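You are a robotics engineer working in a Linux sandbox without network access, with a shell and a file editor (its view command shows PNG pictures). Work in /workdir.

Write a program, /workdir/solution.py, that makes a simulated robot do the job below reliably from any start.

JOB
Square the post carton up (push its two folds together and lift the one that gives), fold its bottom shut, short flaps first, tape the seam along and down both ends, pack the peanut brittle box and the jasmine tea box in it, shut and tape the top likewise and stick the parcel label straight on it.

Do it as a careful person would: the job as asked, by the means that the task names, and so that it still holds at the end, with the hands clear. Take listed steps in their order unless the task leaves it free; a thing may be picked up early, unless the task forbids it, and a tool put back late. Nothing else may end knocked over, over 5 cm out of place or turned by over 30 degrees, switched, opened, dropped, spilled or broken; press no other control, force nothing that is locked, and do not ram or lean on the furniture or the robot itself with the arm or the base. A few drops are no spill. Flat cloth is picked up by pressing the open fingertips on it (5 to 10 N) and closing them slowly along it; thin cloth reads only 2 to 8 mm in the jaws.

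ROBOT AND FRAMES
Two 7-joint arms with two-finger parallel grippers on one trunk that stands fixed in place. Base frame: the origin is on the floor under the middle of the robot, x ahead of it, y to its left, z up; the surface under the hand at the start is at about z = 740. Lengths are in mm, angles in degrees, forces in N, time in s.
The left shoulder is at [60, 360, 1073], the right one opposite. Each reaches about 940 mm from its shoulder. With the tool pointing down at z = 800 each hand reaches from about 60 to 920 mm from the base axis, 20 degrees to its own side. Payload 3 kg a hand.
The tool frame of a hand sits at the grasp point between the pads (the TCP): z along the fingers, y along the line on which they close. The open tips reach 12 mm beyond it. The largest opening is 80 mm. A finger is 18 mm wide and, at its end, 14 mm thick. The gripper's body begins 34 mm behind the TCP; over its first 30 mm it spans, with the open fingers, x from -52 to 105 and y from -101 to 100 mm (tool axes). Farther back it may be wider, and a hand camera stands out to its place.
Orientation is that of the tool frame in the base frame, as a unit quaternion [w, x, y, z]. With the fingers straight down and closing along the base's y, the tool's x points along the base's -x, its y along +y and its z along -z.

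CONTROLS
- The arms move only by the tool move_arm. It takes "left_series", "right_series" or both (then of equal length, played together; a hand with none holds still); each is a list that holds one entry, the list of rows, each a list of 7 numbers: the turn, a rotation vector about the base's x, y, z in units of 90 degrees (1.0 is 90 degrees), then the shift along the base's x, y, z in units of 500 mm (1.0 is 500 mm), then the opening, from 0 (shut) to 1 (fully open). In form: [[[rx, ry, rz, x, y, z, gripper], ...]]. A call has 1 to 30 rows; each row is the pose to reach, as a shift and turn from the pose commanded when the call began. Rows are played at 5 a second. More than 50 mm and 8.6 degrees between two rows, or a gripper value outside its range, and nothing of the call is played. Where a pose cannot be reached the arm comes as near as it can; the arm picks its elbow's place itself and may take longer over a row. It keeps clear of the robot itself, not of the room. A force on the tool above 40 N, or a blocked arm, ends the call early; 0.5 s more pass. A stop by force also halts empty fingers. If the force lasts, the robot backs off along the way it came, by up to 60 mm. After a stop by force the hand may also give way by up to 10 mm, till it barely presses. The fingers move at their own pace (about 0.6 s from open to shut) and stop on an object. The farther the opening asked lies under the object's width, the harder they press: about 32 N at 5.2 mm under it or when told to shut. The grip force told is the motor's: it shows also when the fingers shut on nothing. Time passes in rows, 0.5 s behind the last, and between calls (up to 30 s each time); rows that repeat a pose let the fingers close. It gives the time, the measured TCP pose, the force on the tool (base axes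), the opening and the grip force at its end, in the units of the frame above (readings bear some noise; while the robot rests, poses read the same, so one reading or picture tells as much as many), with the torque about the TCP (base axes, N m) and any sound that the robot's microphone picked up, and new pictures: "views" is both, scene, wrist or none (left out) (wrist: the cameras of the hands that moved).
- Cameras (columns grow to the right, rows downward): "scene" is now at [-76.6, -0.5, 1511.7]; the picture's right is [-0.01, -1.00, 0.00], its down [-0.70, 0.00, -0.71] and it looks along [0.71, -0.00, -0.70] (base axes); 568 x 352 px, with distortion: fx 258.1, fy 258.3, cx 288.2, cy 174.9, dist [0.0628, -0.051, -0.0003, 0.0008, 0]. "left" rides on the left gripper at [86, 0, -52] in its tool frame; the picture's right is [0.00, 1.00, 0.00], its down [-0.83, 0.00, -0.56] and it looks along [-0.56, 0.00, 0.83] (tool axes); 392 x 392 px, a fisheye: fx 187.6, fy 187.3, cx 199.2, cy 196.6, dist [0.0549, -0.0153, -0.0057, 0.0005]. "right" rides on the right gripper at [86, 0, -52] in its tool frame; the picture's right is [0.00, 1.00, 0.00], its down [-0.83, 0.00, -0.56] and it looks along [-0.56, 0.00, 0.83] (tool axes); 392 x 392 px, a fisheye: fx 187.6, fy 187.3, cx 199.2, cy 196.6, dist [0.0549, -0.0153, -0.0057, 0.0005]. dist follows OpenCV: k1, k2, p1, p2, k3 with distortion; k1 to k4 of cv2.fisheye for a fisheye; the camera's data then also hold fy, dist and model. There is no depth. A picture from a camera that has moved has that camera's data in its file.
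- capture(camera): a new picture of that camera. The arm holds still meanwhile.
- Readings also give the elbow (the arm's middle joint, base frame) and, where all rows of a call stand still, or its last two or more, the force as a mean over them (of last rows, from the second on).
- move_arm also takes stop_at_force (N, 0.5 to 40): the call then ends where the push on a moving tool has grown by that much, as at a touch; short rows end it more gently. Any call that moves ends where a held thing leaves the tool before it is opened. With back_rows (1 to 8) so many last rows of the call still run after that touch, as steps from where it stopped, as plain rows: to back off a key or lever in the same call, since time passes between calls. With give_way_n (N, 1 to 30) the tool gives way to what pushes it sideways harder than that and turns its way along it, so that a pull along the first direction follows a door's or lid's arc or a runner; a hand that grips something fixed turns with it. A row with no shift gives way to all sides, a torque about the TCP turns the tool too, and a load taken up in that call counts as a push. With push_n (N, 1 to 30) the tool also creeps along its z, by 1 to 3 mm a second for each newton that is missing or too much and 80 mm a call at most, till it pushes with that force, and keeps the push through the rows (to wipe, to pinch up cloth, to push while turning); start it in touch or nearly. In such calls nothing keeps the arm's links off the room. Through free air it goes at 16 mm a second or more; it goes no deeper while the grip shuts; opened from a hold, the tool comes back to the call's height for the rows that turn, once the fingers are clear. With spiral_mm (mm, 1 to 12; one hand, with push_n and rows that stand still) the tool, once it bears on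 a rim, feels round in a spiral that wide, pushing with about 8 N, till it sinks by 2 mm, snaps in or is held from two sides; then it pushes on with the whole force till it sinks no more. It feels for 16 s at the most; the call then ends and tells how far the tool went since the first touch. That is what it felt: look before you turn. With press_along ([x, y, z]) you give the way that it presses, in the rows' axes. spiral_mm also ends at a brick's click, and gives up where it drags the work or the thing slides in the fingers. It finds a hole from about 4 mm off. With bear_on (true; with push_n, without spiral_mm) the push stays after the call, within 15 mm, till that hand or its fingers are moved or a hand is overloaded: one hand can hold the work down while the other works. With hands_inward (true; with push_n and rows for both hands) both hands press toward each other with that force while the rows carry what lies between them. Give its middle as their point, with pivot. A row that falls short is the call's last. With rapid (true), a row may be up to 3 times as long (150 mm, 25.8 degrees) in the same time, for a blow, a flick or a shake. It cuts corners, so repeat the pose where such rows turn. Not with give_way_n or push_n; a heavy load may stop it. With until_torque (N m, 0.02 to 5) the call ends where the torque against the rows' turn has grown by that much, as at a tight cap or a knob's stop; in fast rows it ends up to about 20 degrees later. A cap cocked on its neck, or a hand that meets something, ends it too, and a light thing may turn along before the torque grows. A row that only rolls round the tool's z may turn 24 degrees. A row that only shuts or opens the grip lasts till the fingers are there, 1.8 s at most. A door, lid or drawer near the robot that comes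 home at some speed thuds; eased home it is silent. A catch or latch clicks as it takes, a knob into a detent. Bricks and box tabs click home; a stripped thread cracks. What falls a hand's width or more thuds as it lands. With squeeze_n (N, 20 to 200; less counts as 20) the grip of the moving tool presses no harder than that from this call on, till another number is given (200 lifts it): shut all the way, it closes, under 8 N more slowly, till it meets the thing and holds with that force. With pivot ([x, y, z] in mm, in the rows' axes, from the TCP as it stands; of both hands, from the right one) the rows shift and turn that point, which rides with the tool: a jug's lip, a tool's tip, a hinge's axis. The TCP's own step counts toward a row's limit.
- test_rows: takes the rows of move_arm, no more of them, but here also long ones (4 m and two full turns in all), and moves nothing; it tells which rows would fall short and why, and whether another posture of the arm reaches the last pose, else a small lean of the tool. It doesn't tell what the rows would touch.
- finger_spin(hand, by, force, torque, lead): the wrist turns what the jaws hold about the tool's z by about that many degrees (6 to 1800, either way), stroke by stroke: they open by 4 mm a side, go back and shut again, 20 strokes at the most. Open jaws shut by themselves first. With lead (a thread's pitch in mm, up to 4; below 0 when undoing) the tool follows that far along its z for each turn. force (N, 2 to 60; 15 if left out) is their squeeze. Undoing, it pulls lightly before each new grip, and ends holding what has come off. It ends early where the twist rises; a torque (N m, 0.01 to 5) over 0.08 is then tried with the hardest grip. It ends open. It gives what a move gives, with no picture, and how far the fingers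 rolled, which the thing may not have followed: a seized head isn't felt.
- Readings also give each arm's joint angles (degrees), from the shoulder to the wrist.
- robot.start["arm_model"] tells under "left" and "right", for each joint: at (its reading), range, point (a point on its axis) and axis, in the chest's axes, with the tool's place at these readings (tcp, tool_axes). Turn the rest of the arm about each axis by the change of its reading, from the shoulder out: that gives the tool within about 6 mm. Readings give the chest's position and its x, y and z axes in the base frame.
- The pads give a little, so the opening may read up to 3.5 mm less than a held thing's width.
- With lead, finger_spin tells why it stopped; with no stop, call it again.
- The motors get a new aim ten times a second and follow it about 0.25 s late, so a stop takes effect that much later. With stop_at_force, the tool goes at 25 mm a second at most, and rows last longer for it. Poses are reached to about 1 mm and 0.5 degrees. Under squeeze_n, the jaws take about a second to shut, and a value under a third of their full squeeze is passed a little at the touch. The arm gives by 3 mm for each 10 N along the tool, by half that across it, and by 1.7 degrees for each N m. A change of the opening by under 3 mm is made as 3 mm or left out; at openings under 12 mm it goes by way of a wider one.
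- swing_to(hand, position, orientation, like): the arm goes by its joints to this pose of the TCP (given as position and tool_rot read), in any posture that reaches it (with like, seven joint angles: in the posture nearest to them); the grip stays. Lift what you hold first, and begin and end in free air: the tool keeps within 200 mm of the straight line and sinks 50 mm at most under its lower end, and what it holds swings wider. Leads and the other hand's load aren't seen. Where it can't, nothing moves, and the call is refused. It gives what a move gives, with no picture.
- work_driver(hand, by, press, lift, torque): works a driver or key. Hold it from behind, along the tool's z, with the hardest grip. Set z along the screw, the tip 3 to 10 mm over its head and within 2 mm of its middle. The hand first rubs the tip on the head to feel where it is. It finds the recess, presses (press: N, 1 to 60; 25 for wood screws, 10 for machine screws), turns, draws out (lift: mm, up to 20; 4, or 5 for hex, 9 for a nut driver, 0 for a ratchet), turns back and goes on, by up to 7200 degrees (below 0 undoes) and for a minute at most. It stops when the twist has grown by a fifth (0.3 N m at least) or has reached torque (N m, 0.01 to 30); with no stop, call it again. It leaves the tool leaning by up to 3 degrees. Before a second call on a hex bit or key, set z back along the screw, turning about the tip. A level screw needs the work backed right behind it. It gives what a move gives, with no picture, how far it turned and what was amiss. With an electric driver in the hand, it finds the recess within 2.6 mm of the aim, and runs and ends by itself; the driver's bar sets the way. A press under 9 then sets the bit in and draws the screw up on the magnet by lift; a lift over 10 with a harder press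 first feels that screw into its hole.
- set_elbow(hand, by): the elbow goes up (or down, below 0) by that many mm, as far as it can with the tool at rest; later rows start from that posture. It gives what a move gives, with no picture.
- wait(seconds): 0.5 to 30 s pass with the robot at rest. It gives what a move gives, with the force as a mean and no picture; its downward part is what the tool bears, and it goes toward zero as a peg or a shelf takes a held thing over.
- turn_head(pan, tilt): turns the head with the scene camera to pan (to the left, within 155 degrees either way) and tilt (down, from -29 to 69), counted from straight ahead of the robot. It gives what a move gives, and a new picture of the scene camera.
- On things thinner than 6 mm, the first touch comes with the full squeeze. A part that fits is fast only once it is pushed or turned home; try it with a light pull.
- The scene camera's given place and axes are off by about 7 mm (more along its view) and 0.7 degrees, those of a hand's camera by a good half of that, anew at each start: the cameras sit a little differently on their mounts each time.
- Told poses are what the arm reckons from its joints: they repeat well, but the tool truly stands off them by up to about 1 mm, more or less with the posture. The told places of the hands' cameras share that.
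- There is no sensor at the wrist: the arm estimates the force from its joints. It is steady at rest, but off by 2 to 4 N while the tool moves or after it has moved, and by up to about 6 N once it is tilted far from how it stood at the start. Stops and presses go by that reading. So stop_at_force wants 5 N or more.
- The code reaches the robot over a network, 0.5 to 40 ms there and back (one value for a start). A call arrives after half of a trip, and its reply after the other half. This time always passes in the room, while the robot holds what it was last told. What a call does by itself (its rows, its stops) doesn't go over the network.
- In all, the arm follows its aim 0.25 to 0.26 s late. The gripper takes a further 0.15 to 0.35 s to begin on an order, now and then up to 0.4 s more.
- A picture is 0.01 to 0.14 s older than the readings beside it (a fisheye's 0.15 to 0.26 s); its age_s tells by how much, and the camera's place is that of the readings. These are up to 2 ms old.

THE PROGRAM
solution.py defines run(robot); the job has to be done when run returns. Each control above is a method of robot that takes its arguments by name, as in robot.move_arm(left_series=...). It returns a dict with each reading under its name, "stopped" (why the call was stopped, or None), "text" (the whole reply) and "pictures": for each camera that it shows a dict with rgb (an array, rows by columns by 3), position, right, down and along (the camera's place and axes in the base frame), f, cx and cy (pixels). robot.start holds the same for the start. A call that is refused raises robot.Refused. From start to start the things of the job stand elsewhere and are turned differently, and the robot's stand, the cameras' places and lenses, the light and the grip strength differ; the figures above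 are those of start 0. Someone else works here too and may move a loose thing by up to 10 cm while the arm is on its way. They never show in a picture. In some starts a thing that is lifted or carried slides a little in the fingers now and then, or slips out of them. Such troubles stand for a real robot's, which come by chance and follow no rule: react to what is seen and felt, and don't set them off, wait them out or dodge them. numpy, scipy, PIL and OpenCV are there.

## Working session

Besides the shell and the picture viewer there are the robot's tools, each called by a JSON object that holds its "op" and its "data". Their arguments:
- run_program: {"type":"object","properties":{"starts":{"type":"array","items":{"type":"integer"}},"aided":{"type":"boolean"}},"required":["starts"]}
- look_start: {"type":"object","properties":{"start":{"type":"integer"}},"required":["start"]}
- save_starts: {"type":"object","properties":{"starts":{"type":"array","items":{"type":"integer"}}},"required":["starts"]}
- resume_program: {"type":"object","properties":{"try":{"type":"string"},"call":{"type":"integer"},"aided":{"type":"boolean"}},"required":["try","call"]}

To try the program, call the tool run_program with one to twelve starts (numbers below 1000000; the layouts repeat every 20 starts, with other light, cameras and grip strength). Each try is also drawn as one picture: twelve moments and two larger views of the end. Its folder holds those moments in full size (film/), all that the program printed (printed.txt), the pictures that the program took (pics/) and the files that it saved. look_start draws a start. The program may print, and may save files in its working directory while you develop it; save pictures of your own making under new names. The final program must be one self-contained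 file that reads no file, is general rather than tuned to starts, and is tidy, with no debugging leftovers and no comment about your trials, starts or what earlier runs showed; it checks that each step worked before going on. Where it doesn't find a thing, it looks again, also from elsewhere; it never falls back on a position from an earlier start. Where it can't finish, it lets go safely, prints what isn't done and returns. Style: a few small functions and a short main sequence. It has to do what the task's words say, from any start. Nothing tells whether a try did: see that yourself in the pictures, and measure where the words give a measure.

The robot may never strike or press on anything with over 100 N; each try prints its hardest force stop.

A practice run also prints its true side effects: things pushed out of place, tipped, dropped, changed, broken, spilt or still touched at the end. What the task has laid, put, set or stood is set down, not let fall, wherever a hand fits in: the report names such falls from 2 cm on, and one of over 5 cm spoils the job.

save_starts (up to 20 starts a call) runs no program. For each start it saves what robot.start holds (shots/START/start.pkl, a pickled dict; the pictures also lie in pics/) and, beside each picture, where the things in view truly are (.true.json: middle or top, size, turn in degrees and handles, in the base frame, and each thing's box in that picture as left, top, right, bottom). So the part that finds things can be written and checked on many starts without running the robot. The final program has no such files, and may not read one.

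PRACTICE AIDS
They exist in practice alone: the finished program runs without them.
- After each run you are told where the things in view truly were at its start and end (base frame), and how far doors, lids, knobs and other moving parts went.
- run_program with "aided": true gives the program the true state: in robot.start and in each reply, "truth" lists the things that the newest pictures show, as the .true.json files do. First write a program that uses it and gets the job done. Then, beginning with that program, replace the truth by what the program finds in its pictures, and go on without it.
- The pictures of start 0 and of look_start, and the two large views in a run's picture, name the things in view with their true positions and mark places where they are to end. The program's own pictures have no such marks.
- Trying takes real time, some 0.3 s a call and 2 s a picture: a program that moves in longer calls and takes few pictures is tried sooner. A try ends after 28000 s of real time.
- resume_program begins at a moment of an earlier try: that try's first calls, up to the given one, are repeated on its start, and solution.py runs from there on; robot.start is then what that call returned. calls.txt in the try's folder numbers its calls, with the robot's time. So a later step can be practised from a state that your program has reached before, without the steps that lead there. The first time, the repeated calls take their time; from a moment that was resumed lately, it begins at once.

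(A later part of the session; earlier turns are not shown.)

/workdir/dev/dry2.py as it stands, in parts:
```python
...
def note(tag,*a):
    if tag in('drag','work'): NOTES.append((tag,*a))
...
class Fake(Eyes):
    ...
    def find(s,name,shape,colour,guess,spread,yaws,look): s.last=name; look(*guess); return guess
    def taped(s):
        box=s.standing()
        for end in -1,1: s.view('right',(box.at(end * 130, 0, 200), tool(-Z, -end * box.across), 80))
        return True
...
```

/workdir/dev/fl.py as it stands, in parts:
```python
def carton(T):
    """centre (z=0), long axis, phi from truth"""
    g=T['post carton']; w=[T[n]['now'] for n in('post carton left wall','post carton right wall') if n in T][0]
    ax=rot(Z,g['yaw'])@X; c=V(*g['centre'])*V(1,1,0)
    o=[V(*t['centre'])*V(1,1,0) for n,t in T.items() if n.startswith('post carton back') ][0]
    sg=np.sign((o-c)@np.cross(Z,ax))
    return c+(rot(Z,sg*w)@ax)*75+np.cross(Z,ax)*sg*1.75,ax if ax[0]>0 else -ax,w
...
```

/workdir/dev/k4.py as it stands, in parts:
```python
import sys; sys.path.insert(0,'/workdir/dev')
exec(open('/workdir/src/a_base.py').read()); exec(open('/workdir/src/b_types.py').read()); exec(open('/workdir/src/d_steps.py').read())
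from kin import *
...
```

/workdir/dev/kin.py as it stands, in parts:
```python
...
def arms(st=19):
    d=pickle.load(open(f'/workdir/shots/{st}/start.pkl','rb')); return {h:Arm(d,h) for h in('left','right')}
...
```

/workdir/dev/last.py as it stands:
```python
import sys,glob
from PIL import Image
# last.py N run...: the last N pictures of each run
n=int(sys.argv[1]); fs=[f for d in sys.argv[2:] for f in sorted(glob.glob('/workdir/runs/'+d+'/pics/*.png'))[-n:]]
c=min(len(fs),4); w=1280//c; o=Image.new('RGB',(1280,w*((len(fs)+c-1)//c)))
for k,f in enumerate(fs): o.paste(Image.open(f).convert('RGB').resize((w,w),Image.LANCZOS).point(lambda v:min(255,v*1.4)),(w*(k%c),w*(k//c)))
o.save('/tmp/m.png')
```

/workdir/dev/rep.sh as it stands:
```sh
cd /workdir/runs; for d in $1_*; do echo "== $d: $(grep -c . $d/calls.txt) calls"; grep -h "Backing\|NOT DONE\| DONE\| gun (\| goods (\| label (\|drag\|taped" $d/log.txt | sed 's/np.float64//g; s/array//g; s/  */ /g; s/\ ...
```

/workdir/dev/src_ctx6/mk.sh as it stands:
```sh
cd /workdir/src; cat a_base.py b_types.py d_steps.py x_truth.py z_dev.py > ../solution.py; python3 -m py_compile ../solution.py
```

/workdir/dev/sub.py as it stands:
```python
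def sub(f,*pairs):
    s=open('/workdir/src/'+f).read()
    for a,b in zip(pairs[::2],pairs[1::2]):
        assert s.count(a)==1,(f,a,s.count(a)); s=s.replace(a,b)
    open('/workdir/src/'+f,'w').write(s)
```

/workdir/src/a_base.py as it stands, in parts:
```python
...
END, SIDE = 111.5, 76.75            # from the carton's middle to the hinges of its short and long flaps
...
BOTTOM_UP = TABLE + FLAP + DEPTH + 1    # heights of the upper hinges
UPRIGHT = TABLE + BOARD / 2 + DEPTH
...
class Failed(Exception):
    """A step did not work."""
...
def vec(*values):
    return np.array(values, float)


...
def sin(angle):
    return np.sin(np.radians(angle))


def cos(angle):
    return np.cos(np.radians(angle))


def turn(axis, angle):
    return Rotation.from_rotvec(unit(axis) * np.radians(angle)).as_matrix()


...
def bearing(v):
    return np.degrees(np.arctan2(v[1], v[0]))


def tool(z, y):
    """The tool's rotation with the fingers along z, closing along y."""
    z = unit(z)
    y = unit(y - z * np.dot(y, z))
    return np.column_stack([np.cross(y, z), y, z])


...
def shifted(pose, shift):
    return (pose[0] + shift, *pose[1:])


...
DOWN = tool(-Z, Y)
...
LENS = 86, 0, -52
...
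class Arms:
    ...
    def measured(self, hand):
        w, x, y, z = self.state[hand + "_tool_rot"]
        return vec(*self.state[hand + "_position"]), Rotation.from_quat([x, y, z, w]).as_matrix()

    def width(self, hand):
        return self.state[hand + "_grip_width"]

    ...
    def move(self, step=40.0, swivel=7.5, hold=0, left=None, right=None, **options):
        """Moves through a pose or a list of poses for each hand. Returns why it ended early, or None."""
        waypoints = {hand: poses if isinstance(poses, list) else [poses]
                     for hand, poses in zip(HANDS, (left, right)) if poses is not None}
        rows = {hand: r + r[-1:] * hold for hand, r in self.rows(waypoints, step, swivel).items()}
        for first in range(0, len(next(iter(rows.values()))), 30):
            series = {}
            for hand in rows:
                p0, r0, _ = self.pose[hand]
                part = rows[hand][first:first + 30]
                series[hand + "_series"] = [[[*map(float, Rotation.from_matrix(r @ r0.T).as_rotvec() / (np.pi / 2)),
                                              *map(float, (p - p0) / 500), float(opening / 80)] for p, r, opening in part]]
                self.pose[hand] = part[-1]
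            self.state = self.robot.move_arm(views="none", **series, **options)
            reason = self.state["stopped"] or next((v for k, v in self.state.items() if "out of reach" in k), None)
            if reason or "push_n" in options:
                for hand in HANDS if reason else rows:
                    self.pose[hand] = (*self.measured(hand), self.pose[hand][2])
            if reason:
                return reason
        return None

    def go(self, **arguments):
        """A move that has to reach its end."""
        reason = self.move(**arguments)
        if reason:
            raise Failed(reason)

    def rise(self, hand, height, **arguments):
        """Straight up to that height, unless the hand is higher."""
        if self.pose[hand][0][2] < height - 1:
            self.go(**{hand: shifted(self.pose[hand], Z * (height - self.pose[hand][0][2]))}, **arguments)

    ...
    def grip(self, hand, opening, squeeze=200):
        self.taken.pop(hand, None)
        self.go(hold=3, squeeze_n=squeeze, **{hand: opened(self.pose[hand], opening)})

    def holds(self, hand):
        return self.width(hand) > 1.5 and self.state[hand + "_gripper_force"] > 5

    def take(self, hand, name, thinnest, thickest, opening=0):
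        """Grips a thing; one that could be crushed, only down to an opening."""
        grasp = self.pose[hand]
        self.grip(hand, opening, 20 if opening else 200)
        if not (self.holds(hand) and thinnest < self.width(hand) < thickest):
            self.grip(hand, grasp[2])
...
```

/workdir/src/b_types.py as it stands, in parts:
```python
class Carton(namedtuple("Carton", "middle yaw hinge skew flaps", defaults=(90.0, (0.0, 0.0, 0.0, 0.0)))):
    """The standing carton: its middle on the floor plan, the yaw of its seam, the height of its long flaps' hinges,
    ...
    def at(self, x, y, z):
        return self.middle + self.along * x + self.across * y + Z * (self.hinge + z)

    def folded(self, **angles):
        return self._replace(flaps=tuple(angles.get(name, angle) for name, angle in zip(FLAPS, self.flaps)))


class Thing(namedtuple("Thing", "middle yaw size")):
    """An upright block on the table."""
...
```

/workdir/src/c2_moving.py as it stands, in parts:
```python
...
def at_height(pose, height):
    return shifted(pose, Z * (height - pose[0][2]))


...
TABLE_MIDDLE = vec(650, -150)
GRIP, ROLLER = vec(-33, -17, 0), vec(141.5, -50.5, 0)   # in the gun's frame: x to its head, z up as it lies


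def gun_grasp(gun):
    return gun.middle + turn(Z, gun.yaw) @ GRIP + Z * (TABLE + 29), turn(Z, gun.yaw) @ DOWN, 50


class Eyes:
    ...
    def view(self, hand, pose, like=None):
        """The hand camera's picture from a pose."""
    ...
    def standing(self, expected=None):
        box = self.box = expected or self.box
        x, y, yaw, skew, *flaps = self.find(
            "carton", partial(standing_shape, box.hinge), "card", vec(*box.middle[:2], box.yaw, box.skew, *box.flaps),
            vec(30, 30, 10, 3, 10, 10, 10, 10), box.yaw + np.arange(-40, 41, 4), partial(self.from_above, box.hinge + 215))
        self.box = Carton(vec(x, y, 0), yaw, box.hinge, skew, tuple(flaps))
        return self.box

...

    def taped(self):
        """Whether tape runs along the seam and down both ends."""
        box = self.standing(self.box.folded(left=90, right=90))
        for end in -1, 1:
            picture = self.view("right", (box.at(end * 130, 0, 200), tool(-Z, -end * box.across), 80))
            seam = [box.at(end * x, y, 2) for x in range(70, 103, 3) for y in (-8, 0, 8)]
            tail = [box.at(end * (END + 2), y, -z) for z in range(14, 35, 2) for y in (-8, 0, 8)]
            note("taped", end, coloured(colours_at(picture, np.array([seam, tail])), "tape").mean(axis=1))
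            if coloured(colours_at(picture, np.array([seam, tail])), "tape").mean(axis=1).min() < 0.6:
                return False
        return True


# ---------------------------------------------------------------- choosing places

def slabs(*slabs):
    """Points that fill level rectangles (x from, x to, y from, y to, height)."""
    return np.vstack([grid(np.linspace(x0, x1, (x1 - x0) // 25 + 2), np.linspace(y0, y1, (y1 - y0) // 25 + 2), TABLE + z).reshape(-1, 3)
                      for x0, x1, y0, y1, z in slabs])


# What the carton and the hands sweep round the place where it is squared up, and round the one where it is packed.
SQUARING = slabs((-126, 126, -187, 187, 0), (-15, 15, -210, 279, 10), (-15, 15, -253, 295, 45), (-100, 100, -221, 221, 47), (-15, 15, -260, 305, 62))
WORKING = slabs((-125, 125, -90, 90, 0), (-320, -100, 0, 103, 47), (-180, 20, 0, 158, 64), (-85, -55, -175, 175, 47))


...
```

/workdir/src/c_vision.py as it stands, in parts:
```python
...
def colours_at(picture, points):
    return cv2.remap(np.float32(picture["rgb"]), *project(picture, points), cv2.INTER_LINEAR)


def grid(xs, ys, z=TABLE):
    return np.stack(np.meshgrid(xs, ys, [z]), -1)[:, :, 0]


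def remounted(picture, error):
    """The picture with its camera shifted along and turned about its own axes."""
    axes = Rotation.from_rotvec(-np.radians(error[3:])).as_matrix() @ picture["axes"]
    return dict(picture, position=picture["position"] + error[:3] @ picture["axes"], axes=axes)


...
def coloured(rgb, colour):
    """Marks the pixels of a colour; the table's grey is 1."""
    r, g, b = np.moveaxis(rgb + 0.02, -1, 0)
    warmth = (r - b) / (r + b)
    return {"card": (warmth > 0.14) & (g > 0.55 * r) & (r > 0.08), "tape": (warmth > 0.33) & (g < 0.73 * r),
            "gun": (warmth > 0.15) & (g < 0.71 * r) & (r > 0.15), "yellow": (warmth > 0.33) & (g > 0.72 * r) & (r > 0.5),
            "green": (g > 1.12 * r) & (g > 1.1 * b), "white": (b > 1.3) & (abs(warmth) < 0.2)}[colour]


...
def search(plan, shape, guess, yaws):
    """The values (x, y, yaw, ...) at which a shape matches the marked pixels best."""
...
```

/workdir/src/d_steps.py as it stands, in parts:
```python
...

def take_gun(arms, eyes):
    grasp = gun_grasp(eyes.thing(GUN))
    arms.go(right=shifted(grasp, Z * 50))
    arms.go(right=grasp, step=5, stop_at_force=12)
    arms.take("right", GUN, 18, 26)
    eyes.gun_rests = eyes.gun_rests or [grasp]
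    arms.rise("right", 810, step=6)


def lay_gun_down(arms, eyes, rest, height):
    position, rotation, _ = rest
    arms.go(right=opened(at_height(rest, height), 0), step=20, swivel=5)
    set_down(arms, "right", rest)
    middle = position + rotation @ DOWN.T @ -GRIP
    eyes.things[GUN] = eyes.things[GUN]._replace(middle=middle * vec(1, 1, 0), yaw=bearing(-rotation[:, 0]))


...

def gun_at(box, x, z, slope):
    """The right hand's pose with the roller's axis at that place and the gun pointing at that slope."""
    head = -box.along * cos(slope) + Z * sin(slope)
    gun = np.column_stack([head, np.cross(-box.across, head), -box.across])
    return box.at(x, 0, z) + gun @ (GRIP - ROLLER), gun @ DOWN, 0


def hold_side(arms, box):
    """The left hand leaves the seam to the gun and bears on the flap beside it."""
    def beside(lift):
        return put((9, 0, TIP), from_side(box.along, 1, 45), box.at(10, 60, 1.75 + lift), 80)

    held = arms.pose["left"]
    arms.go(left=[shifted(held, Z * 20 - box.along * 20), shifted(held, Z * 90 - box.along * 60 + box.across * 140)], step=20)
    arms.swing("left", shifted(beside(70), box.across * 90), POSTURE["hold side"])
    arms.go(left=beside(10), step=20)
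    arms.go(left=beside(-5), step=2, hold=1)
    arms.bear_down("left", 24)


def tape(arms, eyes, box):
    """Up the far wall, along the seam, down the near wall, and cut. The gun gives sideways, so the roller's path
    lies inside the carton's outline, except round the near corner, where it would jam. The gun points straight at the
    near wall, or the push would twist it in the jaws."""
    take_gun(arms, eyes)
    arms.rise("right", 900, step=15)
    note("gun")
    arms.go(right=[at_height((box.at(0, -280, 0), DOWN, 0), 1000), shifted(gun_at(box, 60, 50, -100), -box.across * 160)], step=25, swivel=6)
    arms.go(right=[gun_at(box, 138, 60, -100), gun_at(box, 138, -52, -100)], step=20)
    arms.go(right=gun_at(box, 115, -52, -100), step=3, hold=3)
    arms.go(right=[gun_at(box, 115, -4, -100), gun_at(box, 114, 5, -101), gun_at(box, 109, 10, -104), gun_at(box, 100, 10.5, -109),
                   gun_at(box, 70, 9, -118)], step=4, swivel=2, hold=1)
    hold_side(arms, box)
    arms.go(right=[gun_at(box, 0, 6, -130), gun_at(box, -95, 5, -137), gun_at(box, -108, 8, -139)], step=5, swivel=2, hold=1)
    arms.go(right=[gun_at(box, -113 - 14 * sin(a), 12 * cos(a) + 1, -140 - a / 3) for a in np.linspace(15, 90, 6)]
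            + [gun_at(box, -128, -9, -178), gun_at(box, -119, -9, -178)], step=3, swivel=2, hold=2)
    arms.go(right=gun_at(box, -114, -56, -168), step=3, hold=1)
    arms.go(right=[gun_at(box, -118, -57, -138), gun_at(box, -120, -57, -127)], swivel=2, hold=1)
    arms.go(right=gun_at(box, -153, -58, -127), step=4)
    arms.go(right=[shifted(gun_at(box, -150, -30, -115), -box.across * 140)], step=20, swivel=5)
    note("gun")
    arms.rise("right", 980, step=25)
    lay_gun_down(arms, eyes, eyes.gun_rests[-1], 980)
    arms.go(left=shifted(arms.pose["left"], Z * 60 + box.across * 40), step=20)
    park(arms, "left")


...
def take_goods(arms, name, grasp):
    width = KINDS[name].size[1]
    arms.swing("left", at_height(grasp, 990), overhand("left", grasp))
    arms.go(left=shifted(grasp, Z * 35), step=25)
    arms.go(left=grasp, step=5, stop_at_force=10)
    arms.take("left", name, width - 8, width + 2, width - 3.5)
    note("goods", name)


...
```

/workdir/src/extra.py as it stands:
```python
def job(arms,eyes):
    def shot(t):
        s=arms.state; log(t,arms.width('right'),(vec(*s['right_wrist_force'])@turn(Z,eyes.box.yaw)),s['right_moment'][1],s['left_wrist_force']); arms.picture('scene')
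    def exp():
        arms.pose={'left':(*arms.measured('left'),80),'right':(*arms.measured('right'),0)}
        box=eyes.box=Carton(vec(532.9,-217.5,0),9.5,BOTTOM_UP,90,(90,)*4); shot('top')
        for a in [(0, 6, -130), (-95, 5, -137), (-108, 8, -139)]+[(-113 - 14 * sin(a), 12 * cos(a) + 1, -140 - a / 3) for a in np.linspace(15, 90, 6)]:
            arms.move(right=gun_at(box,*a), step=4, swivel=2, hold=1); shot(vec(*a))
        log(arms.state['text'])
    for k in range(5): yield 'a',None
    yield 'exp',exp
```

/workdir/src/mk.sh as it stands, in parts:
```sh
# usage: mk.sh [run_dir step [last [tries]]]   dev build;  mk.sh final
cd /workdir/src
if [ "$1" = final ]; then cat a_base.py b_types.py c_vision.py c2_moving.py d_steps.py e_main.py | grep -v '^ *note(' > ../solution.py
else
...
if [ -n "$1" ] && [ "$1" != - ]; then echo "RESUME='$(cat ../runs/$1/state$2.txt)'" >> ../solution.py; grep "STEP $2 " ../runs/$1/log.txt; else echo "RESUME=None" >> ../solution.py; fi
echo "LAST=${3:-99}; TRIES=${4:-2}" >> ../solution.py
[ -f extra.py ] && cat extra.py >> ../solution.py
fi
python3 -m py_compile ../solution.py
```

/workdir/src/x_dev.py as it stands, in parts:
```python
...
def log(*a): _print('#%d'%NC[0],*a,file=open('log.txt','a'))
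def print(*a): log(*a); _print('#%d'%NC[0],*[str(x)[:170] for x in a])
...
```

View /tmp/m.png

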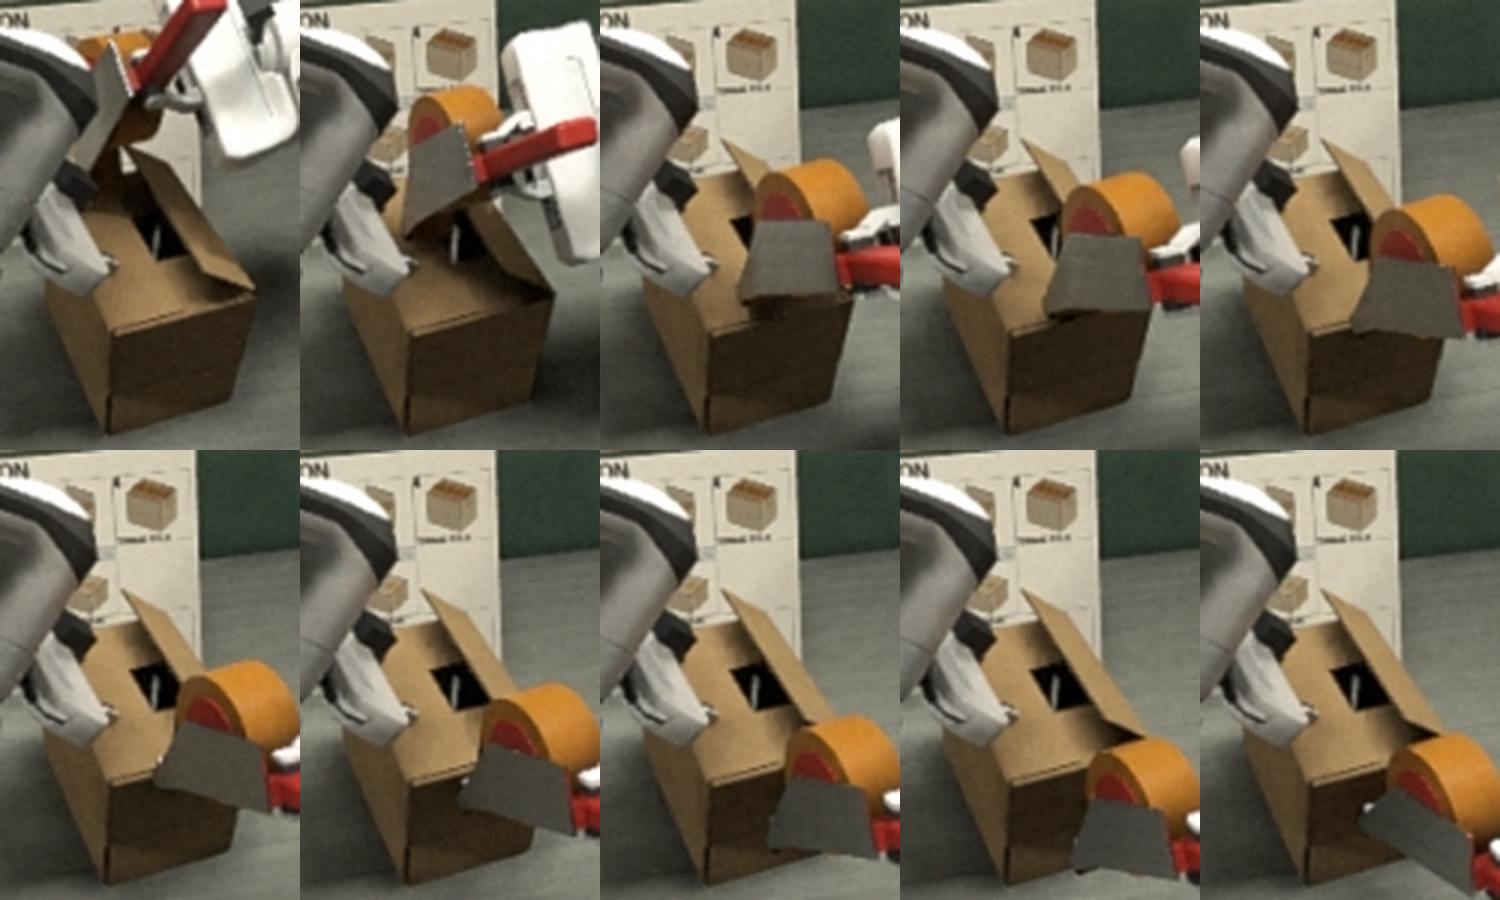

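```bash
cd /workdir/dev; cat > g1.py <<'E'
import sys,glob,json
for f in('a_base','b_types','c_vision','c2_moving'): exec(open('/workdir/src/%s.py'%f).read())
from PIL import Image
np.set_printoptions(precision=1,suppress=True,linewidth=200)
def load(f):
    d=json.load(open(f[:-3]+'json')); d['rgb']=np.array(Image.open(f).convert('RGB')); d['position']=vec(*d['position']); d['axes']=np.array([d[a] for a in('right','down','along')]); return d
T=np.array([[0,1,0],[-.83,0,-.56],[-.56,0,.83]]); T/=np.linalg.norm(T,axis=1,keepdims=True)
for run in sys.argv[1:]:
  for f in sorted(glob.glob('/workdir/runs/%s/pics/*right.png'%run)):
    d=load(f); d['position']=vec(*LENS); d['axes']=T
    rgb=colours_at(d,grid(np.arange(50,96,15),np.arange(-30,30,.1),-12))
    r,g,b=np.moveaxis(rgb+3,-1,0); m=(r>1.5*g)&(r>1.5*b)
    if m[250:350].mean()>.8: print(run,f[-13:-10],m.sum(0)*.1,rgb[300,2])
E
python3 g1.py 084_start29 085_start29 084_start38 084_start37 077_start30 077_start29 077_start21 077_start26; grep -h " gun (" ../runs/077_start{30,29,21,26}/log.txt | sed 's/array//; s/  */ /g'
```

```text
084_start29 210 [20.8 21.5 21.9 22. ] [49.8 12.2  7.4]
084_start29 233 [23.3 24.5 26.9 25.8] [69.3 23.1 19.2]
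084_start29 274 [21.1 21.8 21.9 22. ] [48.3 13.   7.9]
084_start29 297 [21.8 22.7 23.1 22.4] [65.6 20.6 16.7]
084_start38 214 [17.5 17.6 17.7 17.7] [68.4 19.1 14.5]
084_start38 238 [17.4 18.3 18.1 18.2] [78.1 28.2 27.3]
084_start37 233 [21.5 21.9 21.9 21.2] [100.6  26.8  20.2]
084_start37 257 [21.4 21.8 24.6 21.9] [88.9 29.9 24.5]
077_start30 227 [21.3 21.9 22.1 22. ] [23.7  2.7  1. ]
077_start30 249 [23.3 24.2 25.1 25.3] [42.6 12.2  9.8]
077_start30 284 [22.1 23.1 23.5 24.1] [30.3  6.3  5.2]
077_start30 306 [24.5 26.  27.5 28. ] [41.4 13.8 11.5]
077_start30 569 [20.8 21.2 21.3 21.3] [48.5  9.4  6.5]
077_start30 589 [21.  21.1 21.6 21.5] [47.  12.1  9.2]
077_start29 225 [20.7 21.4 21.6 21.8] [50.5 12.3  8.2]
077_start29 247 [21.5 22.4 23.  22. ] [67.3 21.7 19. ]
077_start29 291 [20.9 21.7 21.9 22. ] [51.4 12.6  8.5]
077_start29 313 [21.9 21.9 23.1 22. ] [66.7 19.8 15.4]
077_start21 221 [18.1 18.4 18.5 18.5] [44.1  8.9  6.7]
077_start21 275 [18.1 18.3 18.3 18.4] [56.9 13.4  9.1]
077_start21 297 [17.7 17.9 18.  17.8] [63.8 17.5 15.6]
077_start26 232 [22.6 23.  22.5 22.7] [77.1 18.7 13.2]
077_start26 254 [22.7 23.3 24.4 22.9] [69.7 22.2 20.7]
077_start26 490 [22.5 22.9 22.8 22.8] [86.  22.2 16.5]
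077_start26 510 [22.4 23.3 22.7 23.2] [59.8 18.3 14.3]
#191 gun (([-32.1, 17.4, -1.1]), 0) 21.8 27.2
#210 gun (([-33. , 17.5, -0.2]), 92) 22.1 27.1
#243 gun (([-31.8, 17.5, 1.6]), 3) 21.8 27.3
#262 gun (([-32.4, 17.5, 3.3]), 95) 22.1 26.8
#513 gun (([-31.8, 17.3, 0. ]), 0) 21.8 27.1
#532 gun (([-33.4, 17.1, 0.1]), 90) 22.1 26.7
#190 gun (([-32.7, 17.6, 1.1]), 1) 21.8 21.0
#209 gun (([-34.6, 17.1, 0.3]), 90) 22.2 20.7
#250 gun (([-32.7, 17.1, -0.2]), 0) 21.8 21.6
#269 gun (([-34.1, 17.3, 0.3]), 90) 21.8 20.7
#185 gun (([-31.6, 17.8, -0.4]), 1) 22.0 21.6
#234 gun (([-32.2, 17.1, 0.1]), 1) 22.0 22.4
#253 gun (([-33.6, 17.6, 0.4]), 90) 22.1 22.2
#195 gun (([-31.3, 17.3, 1.3]), 0) 21.8 40.3
#214 gun (([-31.5, 17.4, 0.1]), 90) 21.8 39.6
#437 gun (([-30.5, 17.5, 1. ]), 0) 21.8 40.2
#456 gun (([-30.8, 16.8, 1.2]), 90) 22.1 40.3
```

```bash
cd /workdir/dev; cat > g2.py <<'E'
import sys,glob,json,pickle,base64,re
for f in('a_base','b_types','c_vision','c2_moving'): exec(open('/workdir/src/%s.py'%f).read())
from PIL import Image
np.set_printoptions(precision=2,suppress=True,linewidth=200)
def load(f):
    d=json.load(open(f[:-3]+'json')); d['rgb']=np.array(Image.open(f).convert('RGB')); d['position']=vec(*d['position']); d['axes']=np.array([d[a] for a in('right','down','along')]); return d
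for run in sys.argv[1:]:
  for D in sorted(glob.glob('/workdir/runs/'+run+'*')):
    st=pickle.loads(base64.b64decode(open(sorted(glob.glob(D+'/state*.txt'))[-1]).read()))[1]
    pics=sorted(glob.glob(D+'/pics/*.png'))[3:]; caps=[int(l.split()[0]) for l in open(D+'/calls.txt') if 'capture' in l or 'turn_head' in l]; P=dict(zip(caps,pics)); step=0
    for l in open(D+'/log.txt'):
        if 'STEP' in l: step=int(l.split()[2])
        if 'see card' in l: v=[float(x) for x in re.search(r'\[([^\]]*)\]',l).group(1).split()]
        if ' taped ' in l:
            n=int(l.split()[0][1:]); end=int(l.split()[2]); box=Carton(vec(*v[:2],0),v[2],BOTTOM_UP if step<10 else UPRIGHT)
            d=load(P[n]); p=remounted(dict(d,rgb=d['rgb']/st['grey']['right']),st['mount']['right']); out=[]
            for pts in(lambda y:[box.at(end*x,y,2) for x in range(70,103,3)],lambda y:[box.at(end*(END+2),y,-z) for z in range(14,35,2)]):
                c=colours_at(p,np.array([pts(y) for y in(-50,-42,-8,0,8,42,50)])); m=c.mean(1)+.02
                out.append('r/g %s r/b %s'%(m[:,0]/m[:,1],m[:,0]/m[:,2]))
            print(D[-11:],n,end,*out,sep=' ')
E
python3 g2.py 084_start29 084_start3
```

```text
084_start29 211 -1 r/g [1.25 1.25 1.26 1.26 1.26 1.23 1.23] r/b [1.67 1.7  1.67 1.68 1.69 1.65 1.63] r/g [1.24 1.23 1.26 1.24 1.23 1.24 1.25] r/b [1.74 1.74 1.76 1.72 1.74 1.75 1.71]
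084_start29 269 -1 r/g [1.23 1.23 1.51 1.5  1.5  1.23 1.23] r/b [1.64 1.65 3.14 3.08 3.02 1.66 1.65] r/g [1.26 1.26 1.38 1.39 1.36 1.25 1.27] r/b [1.72 1.73 2.01 2.03 2.01 1.78 1.81]
084_start37 230 -1 r/g [1.22 1.22 1.45 1.45 1.45 1.22 1.22] r/b [1.58 1.59 2.84 2.84 2.81 1.6  1.59] r/g [1.24 1.25 1.45 1.48 1.46 1.26 1.25] r/b [1.71 1.7  2.61 2.74 2.74 1.71 1.69]
084_start37 233 1 r/g [1.23 1.23 1.52 1.52 1.51 1.23 1.23] r/b [1.66 1.67 3.11 3.12 3.08 1.67 1.66] r/g [1.3  1.3  1.49 1.48 1.48 1.31 1.3 ] r/b [1.92 1.91 2.41 2.42 2.37 1.91 1.93]
084_start38 215 -1 r/g [1.22 1.22 1.48 1.48 1.48 1.23 1.23] r/b [1.59 1.59 3.03 3.03 2.98 1.62 1.61] r/g [1.22 1.23 1.41 1.39 1.37 1.24 1.23] r/b [1.65 1.66 2.14 2.08 2.03 1.65 1.66]
084_start38 218 1 r/g [1.24 1.23 1.49 1.5  1.51 1.25 1.24] r/b [1.66 1.65 2.7  2.82 2.9  1.66 1.66] r/g [1.27 1.27 1.46 1.47 1.48 1.28 1.29] r/b [1.82 1.84 2.37 2.42 2.4  1.83 1.85]
```

```bash
cd /workdir/dev; rm ../src/extra.py; python3 - <<'E'
from sub import sub
s=open('/workdir/src/c2_moving.py').read()
old=s[s.index('    def taped(self):'):s.index('# ---------------------------------------------------------------- choosing places')]
sub('c2_moving.py',old,'''    def taped(self):
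        """Whether tape, which is redder than the card beside it, runs along the seam and down both ends."""
        def redness(spots, *offsets):
            points = [[box.at(end * x, offset + y, z) for x, z in spots] for offset in offsets for y in range(-10, 11, 2)]
            r, g, b = colours_at(picture, np.array(points)).mean(axis=(0, 1))
            return r * r / (g * b)

        box = self.standing(self.box.folded(left=90, right=90))
        for end in -1, 1:
            picture = self.view("right", (box.at(end * 130, 0, 200), tool(-Z, -end * box.across), 80))
            for spots in [(x, 2) for x in range(70, 103, 2)], [(END + 2, -z) for z in range(16, 39, 2)]:
                note("taped", end, redness(spots, 0) / redness(spots, -48, 48))
                if redness(spots, 0) < 1.12 * redness(spots, -48, 48):
                    return False
        return True

    def handle_distance(self):
        """How far the gun's handle is from the right camera, going by how wide it looks."""
        picture = self.picture("right")
        points = picture["position"] + grid(np.arange(-8, 9, 2), np.arange(-30, 30, 0.1), 40) @ self.arms.measured("right")[1].T
        r, g, _ = colours_at(picture, points).T
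        return 40 * HANDLE / max(1, np.median(np.sum(r > 1.8 * g, axis=1)) / 10)


''','''GRIP, ROLLER = vec(-33, -17, 0), vec(141.5, -50.5, 0)   # in the gun's frame: x to its head, z up as it lies
''','''GRIP, ROLLER = vec(-33, -17, 0), vec(141.5, -50.5, 0)   # in the gun's frame: x to its head, z up as it lies
HANDLE = 22.0                                           # its width
''')
sub('c_vision.py',''' "tape": (warmth > 0.33) & (g < 0.73 * r),
            "gun": (warmth > 0.15) & (g < 0.71 * r) & (r > 0.15), "yellow": (warmth > 0.33) & (g > 0.72 * r) & (r > 0.5),
            "green": (g > 1.12 * r) & (g > 1.1 * b), "white": (b > 1.3) & (abs(warmth) < 0.2)}[colour]''',''' "gun": (warmth > 0.15) & (g < 0.71 * r) & (r > 0.15),
            "yellow": (warmth > 0.33) & (g > 0.72 * r) & (r > 0.5), "green": (g > 1.12 * r) & (g > 1.1 * b),
            "white": (b > 1.3) & (abs(warmth) < 0.2)}[colour]''')
sub('a_base.py','''    def holds(self, hand):
        return self.width(hand) > 1.5 and self.state[hand + "_gripper_force"] > 5

    def take(self, hand, name, thinnest, thickest, opening=0):
        """Grips a thing; one that could be crushed, only down to an opening."""
        grasp = self.pose[hand]
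        self.grip(hand, opening, 20 if opening else 200)
''','''    def holds(self, hand, force=2):
        return self.width(hand) > 1.5 and self.state[hand + "_gripper_force"] > force

    def take(self, hand, name, thinnest, thickest, openings=(0,)):
        """Grips a thing; one that could be crushed, by steps and no further than it takes to hold it."""
        grasp = self.pose[hand]
        for opening in openings:
            self.grip(hand, opening, 20 if opening else 200)
            if self.holds(hand, 7):
                break
''')
sub('d_steps.py','''width - 8, width + 2, width - 3.5)''','''width - 8, width + 2, (width - 4, width - 7))''')
s=open('/workdir/src/d_steps.py').read()
old=s[s.index('def gun_at('):s.index('def hold_side(')]
sub('d_steps.py',old,'''def gun_pose(box, sag, x, z, slope):
    """The right hand's pose with the roller's axis at that place and the gun pointing at that slope."""
    head = -box.along * cos(slope) + Z * sin(slope)
    gun = np.column_stack([head, np.cross(-box.across, head), -box.across])
    return box.at(x, 0, z) + gun @ (GRIP - ROLLER), gun @ turn(Y, -sag) @ DOWN, 0


def bring_gun(arms, eyes, box):
    """Holds the gun head down beside the carton. Returns the angle by which it has sagged in the jaws on the way."""
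    take_gun(arms, eyes)
    lying = eyes.handle_distance()
    arms.rise("right", 810, step=6)
    arms.rise("right", 900, step=15)
    note("gun")
    arms.go(right=[at_height((box.at(0, -280, 0), DOWN, 0), 1000), shifted(gun_pose(box, 0, 60, 50, -100), -box.across * 160)],
            step=25, swivel=6, hold=2)
    sag = bearing((LENS[0], lying - eyes.handle_distance()))
    note("sag", lying, sag)
    if abs(sag) > 14:
        raise Failed("the gun has slid in the fingers")
    return sag


''','''    take_gun(arms, eyes)
    arms.rise("right", 900, step=15)
    note("gun")
    arms.go(right=[at_height((box.at(0, -280, 0), DOWN, 0), 1000), shifted(gun_at(box, 60, 50, -100), -box.across * 160)], step=25, swivel=6)
''','''    gun_at = partial(gun_pose, box, bring_gun(arms, eyes, box))
''','''    eyes.gun_rests = eyes.gun_rests or [grasp]
    arms.rise("right", 810, step=6)
''','''    eyes.gun_rests = eyes.gun_rests or [grasp]
''','''    position, rotation, _ = rest
''','''    position, rotation, _ = rest
    arms.rise("right", height, step=6 if height < 900 else 25)
''','''    arms.rise("right", 980, step=25)
    lay_gun_down''','''    lay_gun_down''')
s=open('/workdir/src/d_steps.py').read().replace('gun_at(box, ','gun_at(')
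open('/workdir/src/d_steps.py','w').write(s)
s=open('dry2.py').read().replace("    def taped(s):","    def handle_distance(s): return 40\n    def taped(s):"); open('dry2.py','w').write(s)
E
sed -i 's/TRIES=${4:-2}/TRIES=${4:-4}/' ../src/mk.sh; sed -n '/^def take_gun/,/^def seal/p' ../src/d_steps.py; cd ../src; sh mk.sh 084_start29 5 5
```

```text
def take_gun(arms, eyes):
    grasp = gun_grasp(eyes.thing(GUN))
    arms.go(right=shifted(grasp, Z * 50))
    arms.go(right=grasp, step=5, stop_at_force=12)
    arms.take("right", GUN, 18, 26)
    eyes.gun_rests = eyes.gun_rests or [grasp]


def lay_gun_down(arms, eyes, rest, height):
    position, rotation, _ = rest
    arms.rise("right", height, step=6 if height < 900 else 25)
    arms.go(right=opened(at_height(rest, height), 0), step=20, swivel=5)
    set_down(arms, "right", rest)
    middle = position + rotation @ DOWN.T @ -GRIP
    eyes.things[GUN] = eyes.things[GUN]._replace(middle=middle * vec(1, 1, 0), yaw=bearing(-rotation[:, 0]))


def move_gun_aside(arms, eyes):
    if eyes.things[GUN].middle[1] > -500:
        take_gun(arms, eyes)
        eyes.gun_rests[1:] = [shifted(eyes.gun_rests[0], -Y * 170)]
        lay_gun_down(arms, eyes, eyes.gun_rests[1], 810)


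def move_gun_home(arms, eyes):
    if len(eyes.gun_rests) > 1:
        take_gun(arms, eyes)
        lay_gun_down(arms, eyes, eyes.gun_rests[0], 810)


def gun_pose(box, sag, x, z, slope):
    """The right hand's pose with the roller's axis at that place and the gun pointing at that slope."""
    head = -box.along * cos(slope) + Z * sin(slope)
    gun = np.column_stack([head, np.cross(-box.across, head), -box.across])
    return box.at(x, 0, z) + gun @ (GRIP - ROLLER), gun @ turn(Y, -sag) @ DOWN, 0


def bring_gun(arms, eyes, box):
    """Holds the gun head down beside the carton. Returns the angle by which it has sagged in the jaws on the way."""
    take_gun(arms, eyes)
    lying = eyes.handle_distance()
    arms.rise("right", 810, step=6)
    arms.rise("right", 900, step=15)
    note("gun")
    arms.go(right=[at_height((box.at(0, -280, 0), DOWN, 0), 1000), shifted(gun_pose(box, 0, 60, 50, -100), -box.across * 160)],
            step=25, swivel=6, hold=2)
    sag = bearing((LENS[0], lying - eyes.handle_distance()))
    note("sag", lying, sag)
    if abs(sag) > 14:
        raise Failed("the gun has slid in the fingers")
    return sag


def hold_side(arms, box):
    """The left hand leaves the seam to the gun and bears on the flap beside it."""
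    def beside(lift):
        return put((9, 0, TIP), from_side(box.along, 1, 45), box.at(10, 60, 1.75 + lift), 80)

    held = arms.pose["left"]
    arms.go(left=[shifted(held, Z * 20 - box.along * 20), shifted(held, Z * 90 - box.along * 60 + box.across * 140)], step=20)
    arms.swing("left", shifted(beside(70), box.across * 90), POSTURE["hold side"])
    arms.go(left=beside(10), step=20)
    arms.go(left=beside(-5), step=2, hold=1)
    arms.bear_down("left", 24)


def tape(arms, eyes, box):
    """Up the far wall, along the seam, down the near wall, and cut. The gun gives sideways, so the roller's path
    lies inside the carton's outline, except round the near corner, where it would jam. The gun points straight at the
    near wall, or the push would twist it in the jaws."""
    gun_at = partial(gun_pose, box, bring_gun(arms, eyes, box))
    arms.go(right=[gun_at(138, 60, -100), gun_at(138, -52, -100)], step=20)
    arms.go(right=gun_at(115, -52, -100), step=3, hold=3)
    arms.go(right=[gun_at(115, -4, -100), gun_at(114, 5, -101), gun_at(109, 10, -104), gun_at(100, 10.5, -109),
                   gun_at(70, 9, -118)], step=4, swivel=2, hold=1)
    hold_side(arms, box)
    arms.go(right=[gun_at(0, 6, -130), gun_at(-95, 5, -137), gun_at(-108, 8, -139)], step=5, swivel=2, hold=1)
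    arms.go(right=[gun_at(-113 - 14 * sin(a), 12 * cos(a) + 1, -140 - a / 3) for a in np.linspace(15, 90, 6)]
            + [gun_at(-128, -9, -178), gun_at(-119, -9, -178)], step=3, swivel=2, hold=2)
    arms.go(right=gun_at(-114, -56, -168), step=3, hold=1)
    arms.go(right=[gun_at(-118, -57, -138), gun_at(-120, -57, -127)], swivel=2, hold=1)
    arms.go(right=gun_at(-153, -58, -127), step=4)
    arms.go(right=[shifted(gun_at(-150, -30, -115), -box.across * 140)], step=20, swivel=5)
    note("gun")
    lay_gun_down(arms, eyes, eyes.gun_rests[-1], 980)
    arms.go(left=shifted(arms.pose["left"], Z * 60 + box.across * 40), step=20)
    park(arms, "left")


def seal(arms, eyes, goal):
#106 STEP 5 shut and tape the bottom
```

{"op": "resume_program", "data": {"try": "084_start29", "call": 106, "aided": true}}

```text
start 29: the program ran to its end; ended at 734 s after 259 calls; force stops 0; side effects: none; picture: runs/088_start29/film.png
truly, at the start (base frame, mm): post carton middle [569.0, -109.0, 742.0], turned -100.0 degrees; peanut brittle box middle [418.0, 150.0, 758.0], turned 177.0 degrees; post carton inside top [525.0, -101.0, 818.0], turned -100.0 degrees; jasmine tea box middle [503.0, 292.0, 760.0], turned -157.0 degrees; parcel label middle [584.0, 135.0, 815.0], turned -94.0 degrees; post carton back top flap middle [630.0, -273.0, 751.0], turned to 0.0 degrees (shut 90.0, open 0.0); post carton back wall middle [542.0, -257.0, 751.0], turned to 178.0 degrees (shut 90.0, open 0.0); post carton back bottom flap middle [455.0, -241.0, 751.0], turned to 0.0 degrees (shut 90.0, open 0.0); post carton front top flap middle [656.0, -125.0, 742.0], turned to 0.0 degrees (shut 90.0, open 0.0); leaflet middle [824.0, -150.0, 873.0], turned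 -92.0 degrees; post carton left top flap middle [659.0, -90.0, 748.0], turned to 0.0 degrees (shut 90.0, open 0.0); post carton left wall middle [575.0, -75.0, 748.0], turned to 2.0 degrees (shut 90.0, open 0.0); red tape gun middle [499.0, -435.0, 769.0], turned -6.0 degrees; post carton front bottom flap middle [482.0, -93.0, 742.0], turned to 0.0 degrees (shut 90.0, open 0.0); post carton left bottom flap middle [492.0, -59.0, 748.0], turned to 0.0 degrees (shut 90.0, open 0.0); label feeder middle [610.0, 133.0, 777.0], turned -94.0 degrees
truly, at the end (base frame, mm): post carton middle [556.0, -289.0, 866.0], turned 12.0 degrees; peanut brittle box middle [418.0, 150.0, 758.0], turned 177.0 degrees; post carton inside top [541.0, -214.0, 911.0], turned 12.0 degrees; jasmine tea box middle [503.0, 292.0, 760.0], turned -157.0 degrees; parcel label middle [584.0, 135.0, 815.0], turned -94.0 degrees; red tape gun middle [500.0, -606.0, 769.0], turned -6.0 degrees; post carton left bottom flap middle [469.0, -229.0, 913.0], turned to 90.0 degrees (shut 90.0, open 0.0); post carton front bottom flap middle [549.0, -252.0, 917.0], turned to 90.1 degrees (shut 90.0, open 0.0); post carton left wall middle [431.0, -236.0, 866.0], turned to 89.9 degrees (shut 90.0, open 0.0)
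truly, parts that move: post carton back top flap turns from 90 (shut) to 0 (open) degrees: 0 at the start, -2 to 2.5 on the way, 1.1 at the end; post carton back wall turns from 90 (shut) to 0 (open) degrees: 178 at the start, 47.1 to 178 on the way, 90.1 at the end; post carton back bottom flap turns from 90 (shut) to 0 (open) degrees: 0 at the start, -2.1 to 90.3 on the way, 90.3 at the end; post carton front top flap turns from 90 (shut) to 0 (open) degrees: 0 at the start, 0 to 3.2 on the way, 0.4 at the end; post carton left top flap turns from 90 (shut) to 0 (open) degrees: 0 at the start, 0 to 0 on the way, 0 at the end; post carton left wall turns from 90 (shut) to 0 (open) degrees: 2 at the start, 2 to 132.9 on the way, 89.9 at the end; post carton front bottom flap turns from 90 (shut) to 0 (open) degrees: 0 at the start, -1.5 to 90.3 on the way, 90.1 at the end; post carton left bottom flap turns from 90 (shut) to 0 (open) degrees: 0 at the start, 0 to 122.4 on the way, 90 at the end
#193 Backing off: the gun has slid in the fingers
#264 Backing off: the tape has not taken
#290 Backing off: the gun has slid in the fingers
#363 Backing off: the tape has not taken
#365 NOT DONE shut and tape the bottom
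```

```bash
cd /workdir/runs; sed -i 's/drag\\|taped/drag\\| sag \\|taped/' ../dev/rep.sh; sh ../dev/rep.sh 088
```

```text
== 088_start29: 365 calls
#191 gun (([-33.1, 17.7, -0.3]), 0) 21.8 21.1;#193 sag 41.1 15.5;#193 Backing off: the gun has slid in the fingers;#227 gun (([-33.1, 17.6, 0.6]), 1) 21.8 20.4;#229 sag 41.7 1.8;#249 gun (([-40.7, 16.4, 1.7]), 90) 22.2 20.3;#264 taped -1 2.3;#264 taped -1 1.0;#264 Backing off: the tape has not taken;#288 gun (([-33.6, 17.5, -0.5]), 1) 21.8 20.8;#290 sag 41.1 15.4;#290 Backing off: the gun has slid in the fingers;#324 gun (([-33.4, 17.9, 0.8]), 1) 21.8 20.8;#326 sag 41.9 1.6;#345 gun (([-33.6, 17.4, 1.7]), 90) 22.2 21.0;#360 taped -1 2.3;#360 taped -1 1.4;#363 taped 1 2.0;#363 taped 1 1.0;#363 Backing off: the tape has not taken;#365 NOT DONE shut and tape the bottom;
```

```bash
cd /workdir/runs; python3 ../dev/last.py 2 088_start29; sed -n '/^23[0-9] /p;/^24[0-8] /p;/^32[7-9] /p;/^33[0-9] /p;/^34[0-4] /p' 088_start29/joints.txt | sed 's/ L .* R \[[^]]*\]//; s/move_arm//' | tr '\n' ' '; grep "see card" 088_start29/log.txt | tail -9 | cut -c1-140
```

```text
230  [676, -187, 1043] F[1, 0, -4] w21.8   231  [655, -191, 1043] F[4, 0, -4] w22.6   232  [596, -202, 1103] F[3, 0, 4] w22.2   233  [555, -210, 1097] F[3, 0, 2] w22.2   234  [555, -211, 1097] F[1, 0, 5] w22.2   235  [555, -211, 1097] F[1, 0, 4] w22.2   236 swing_to [555, -210, 1097] F[0, 0, 5] w22.2   237  [555, -210, 1097] F[0, 0, 5] w22.2   238  [555, -211, 1097] F[0, 0, 5] w22.2   239  [555, -210, 1097] F[0, 0, 4] w22.2   240  [414, -238, 1074] F[1, 0, 3] w22.6   241  [324, -255, 1065] F[1, 0, 0] w22.6   242  [265, -267, 1012] F[7, 2, -2] w26.9   243  [251, -269, 947] F[-1, 0, -4] w27.7   244  [251, -269, 947] F[-1, 0, -4] w27.7   245  [265, -266, 929] F[0, 0, -2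] w27.7   246  [340, -251, 1020] F[-9, -2, 1] w25.0   247  [310, -257, 1018] F[0, 0, -4] w23.8   248  [374, -388, 1059] F[-1, 1, -5] w22.2   327  [676, -187, 1042] F[0, 0, -3] w21.8   328  [655, -191, 1042] F[4, 1, -5] w22.2   329  [596, -202, 1103] F[1, 0, 5] w22.2   330  [555, -210, 1098] F[0, 0, 5] w22.2   331  [555, -210, 1098] F[0, 0, 6] w22.2   332  [555, -210, 1098] F[0, 0, 6] w22.2   333 swing_to [555, -210, 1098] F[-1, 0, 5] w22.2   334  [555, -210, 1098] F[-1, 1, 6] w22.2   335  [555, -210, 1098] F[-1, 1, 6] w22.2   336  [555, -210, 1098] F[-1, 1, 5] w22.2   337  [414, -237, 1074] F[1, 0, 1] w22.6   338  [324, -254, 1065] F[0, 0, 0] w22.2   339  [264, -265, 1012] F[0, 0, -3] w21.8   340  [248, -268, 947] F[-11, -1, -3] w22.2   341  [264, -265, 929] F[-6, -1, -3] w23.4   342  [343, -251, 1019] F[-1, 0, -5] w23.4   343  [310, -257, 1018] F[1, 0, -4] w23.4   344  [374, -388, 1059] F[0, 1, -5] w22.2   #180   see card fish [ 536.6 -216.7   11.3   89.9   90.    90.    87.2   87.4] 0.91 [[538.0, -217.0, 12.0], 90, 90, 90, 90]
#208   see card fish [ 538.2 -215.2   11.    89.9   51.6   52.1   91.1   91. ] 0.91 [[539.0, -216.0, 11.0], 53, 53, 87, 87]
#216   see card fish [ 538.  -214.4   10.9   90.1   86.1   90.    89.5   85.7] 0.93 [[539.0, -215.0, 11.0], 90, 90, 90, 90]
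#261   see card fish [ 538.1 -214.2   10.9   89.9   88.3   90.    86.9   83.3] 0.81 [[539.0, -214.0, 11.0], 90, 90, 90, 90]
#269   see card fish [ 537.4 -214.4   10.9   90.    86.9   89.1   83.6   81.4] 0.80 [[539.0, -214.0, 11.0], 90, 90, 90, 90]
#277   see card fish [ 537.9 -214.1   10.8   90.1   87.1   89.6   90.    88.2] 0.80 [[539.0, -214.0, 11.0], 90, 90, 90, 90]
#305   see card fish [ 537.6 -214.1   10.9   90.1   84.1   89.6   87.2   86. ] 0.82 [[539.0, -214.0, 11.0], 90, 90, 90, 90]
#313   see card fish [ 538.  -214.    10.8   90.2   87.7   89.1   90.    87.9] 0.79 [[539.0, -214.0, 11.0], 90, 90, 90, 90]
#357   see card fish [ 539.8 -213.9   11.4   89.9   87.3   90.    89.5   85.4] 0.83 [[541.0, -214.0, 12.0], 90, 90, 90, 90]
```

View /tmp/m.png

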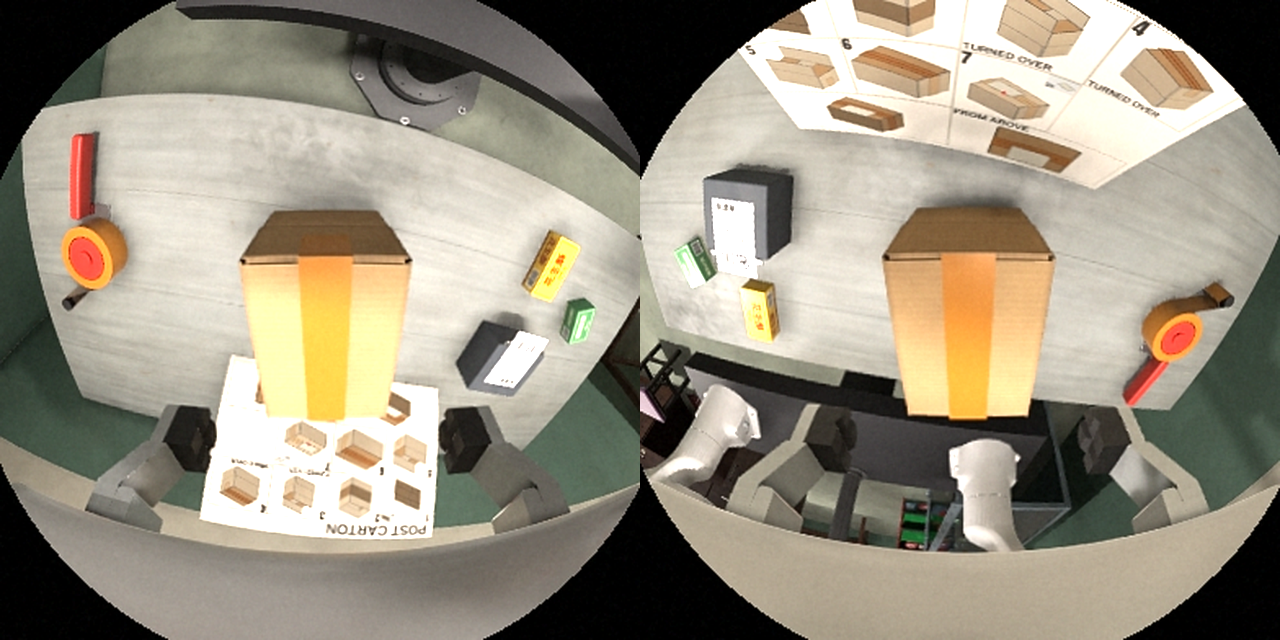

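```bash
cd /workdir/src; cat > /workdir/dev/farx.sh <<'E'
# farx.sh 'python lines for the far wall'
cat > /workdir/src/extra.py <<EOF
def job(arms,eyes):
    def shot(t):
        s=arms.state; log(t,arms.width('right'),(vec(*s['right_wrist_force'])@turn(Z,eyes.box.yaw)),s['right_moment'][1])
    def exp():
        arms.pose={'left':(*arms.measured('left'),40),'right':(*arms.measured('right'),0)}
        box=eyes.box=Carton(vec(538,-214.4,0),10.9,BOTTOM_UP,90,(90,)*4); shot('top'); gun_at=partial(gun_pose,box,1.8)
        $1
        arms.go(right=[gun_at(135,-5,-100),gun_at(138,60,-100)],step=15); shot('off')
        arms.go(right=shifted(gun_at(60,50,-100),-box.across*160),step=25)
        lay_gun_down(arms, eyes, gun_grasp(Thing(vec(500,-606,0),-6.4,0)), 980)
        arms.rise('right',1050)
        picture=eyes.view("right", (box.at(130, 0, 200), tool(-Z, -box.across), 80))
        def redness(z,*offsets):
            r,g,b=colours_at(picture,np.array([[box.at(END+2,o+y,-z-k) for k in range(0,9,2)] for o in offsets for y in range(-10,11,2)])).mean(axis=(0,1)); return r*r/g/b
        print('tail',[round(float(redness(z,0)/redness(z,-48,48)),2) for z in range(4,70,8)])
    for k in range(5): yield 'a',None
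    yield 'exp',exp
EOF
cd /workdir/src; sh mk.sh 088_start29 5 99 1
E
sh /workdir/dev/farx.sh "arms.go(right=gun_at(126,-52,-100),step=6,hold=1); arms.go(right=[gun_at(112,-52,-100),gun_at(104,-8,-100)],step=7); shot('up')"
```

```text
#106 STEP 5 shut and tape the bottom
```

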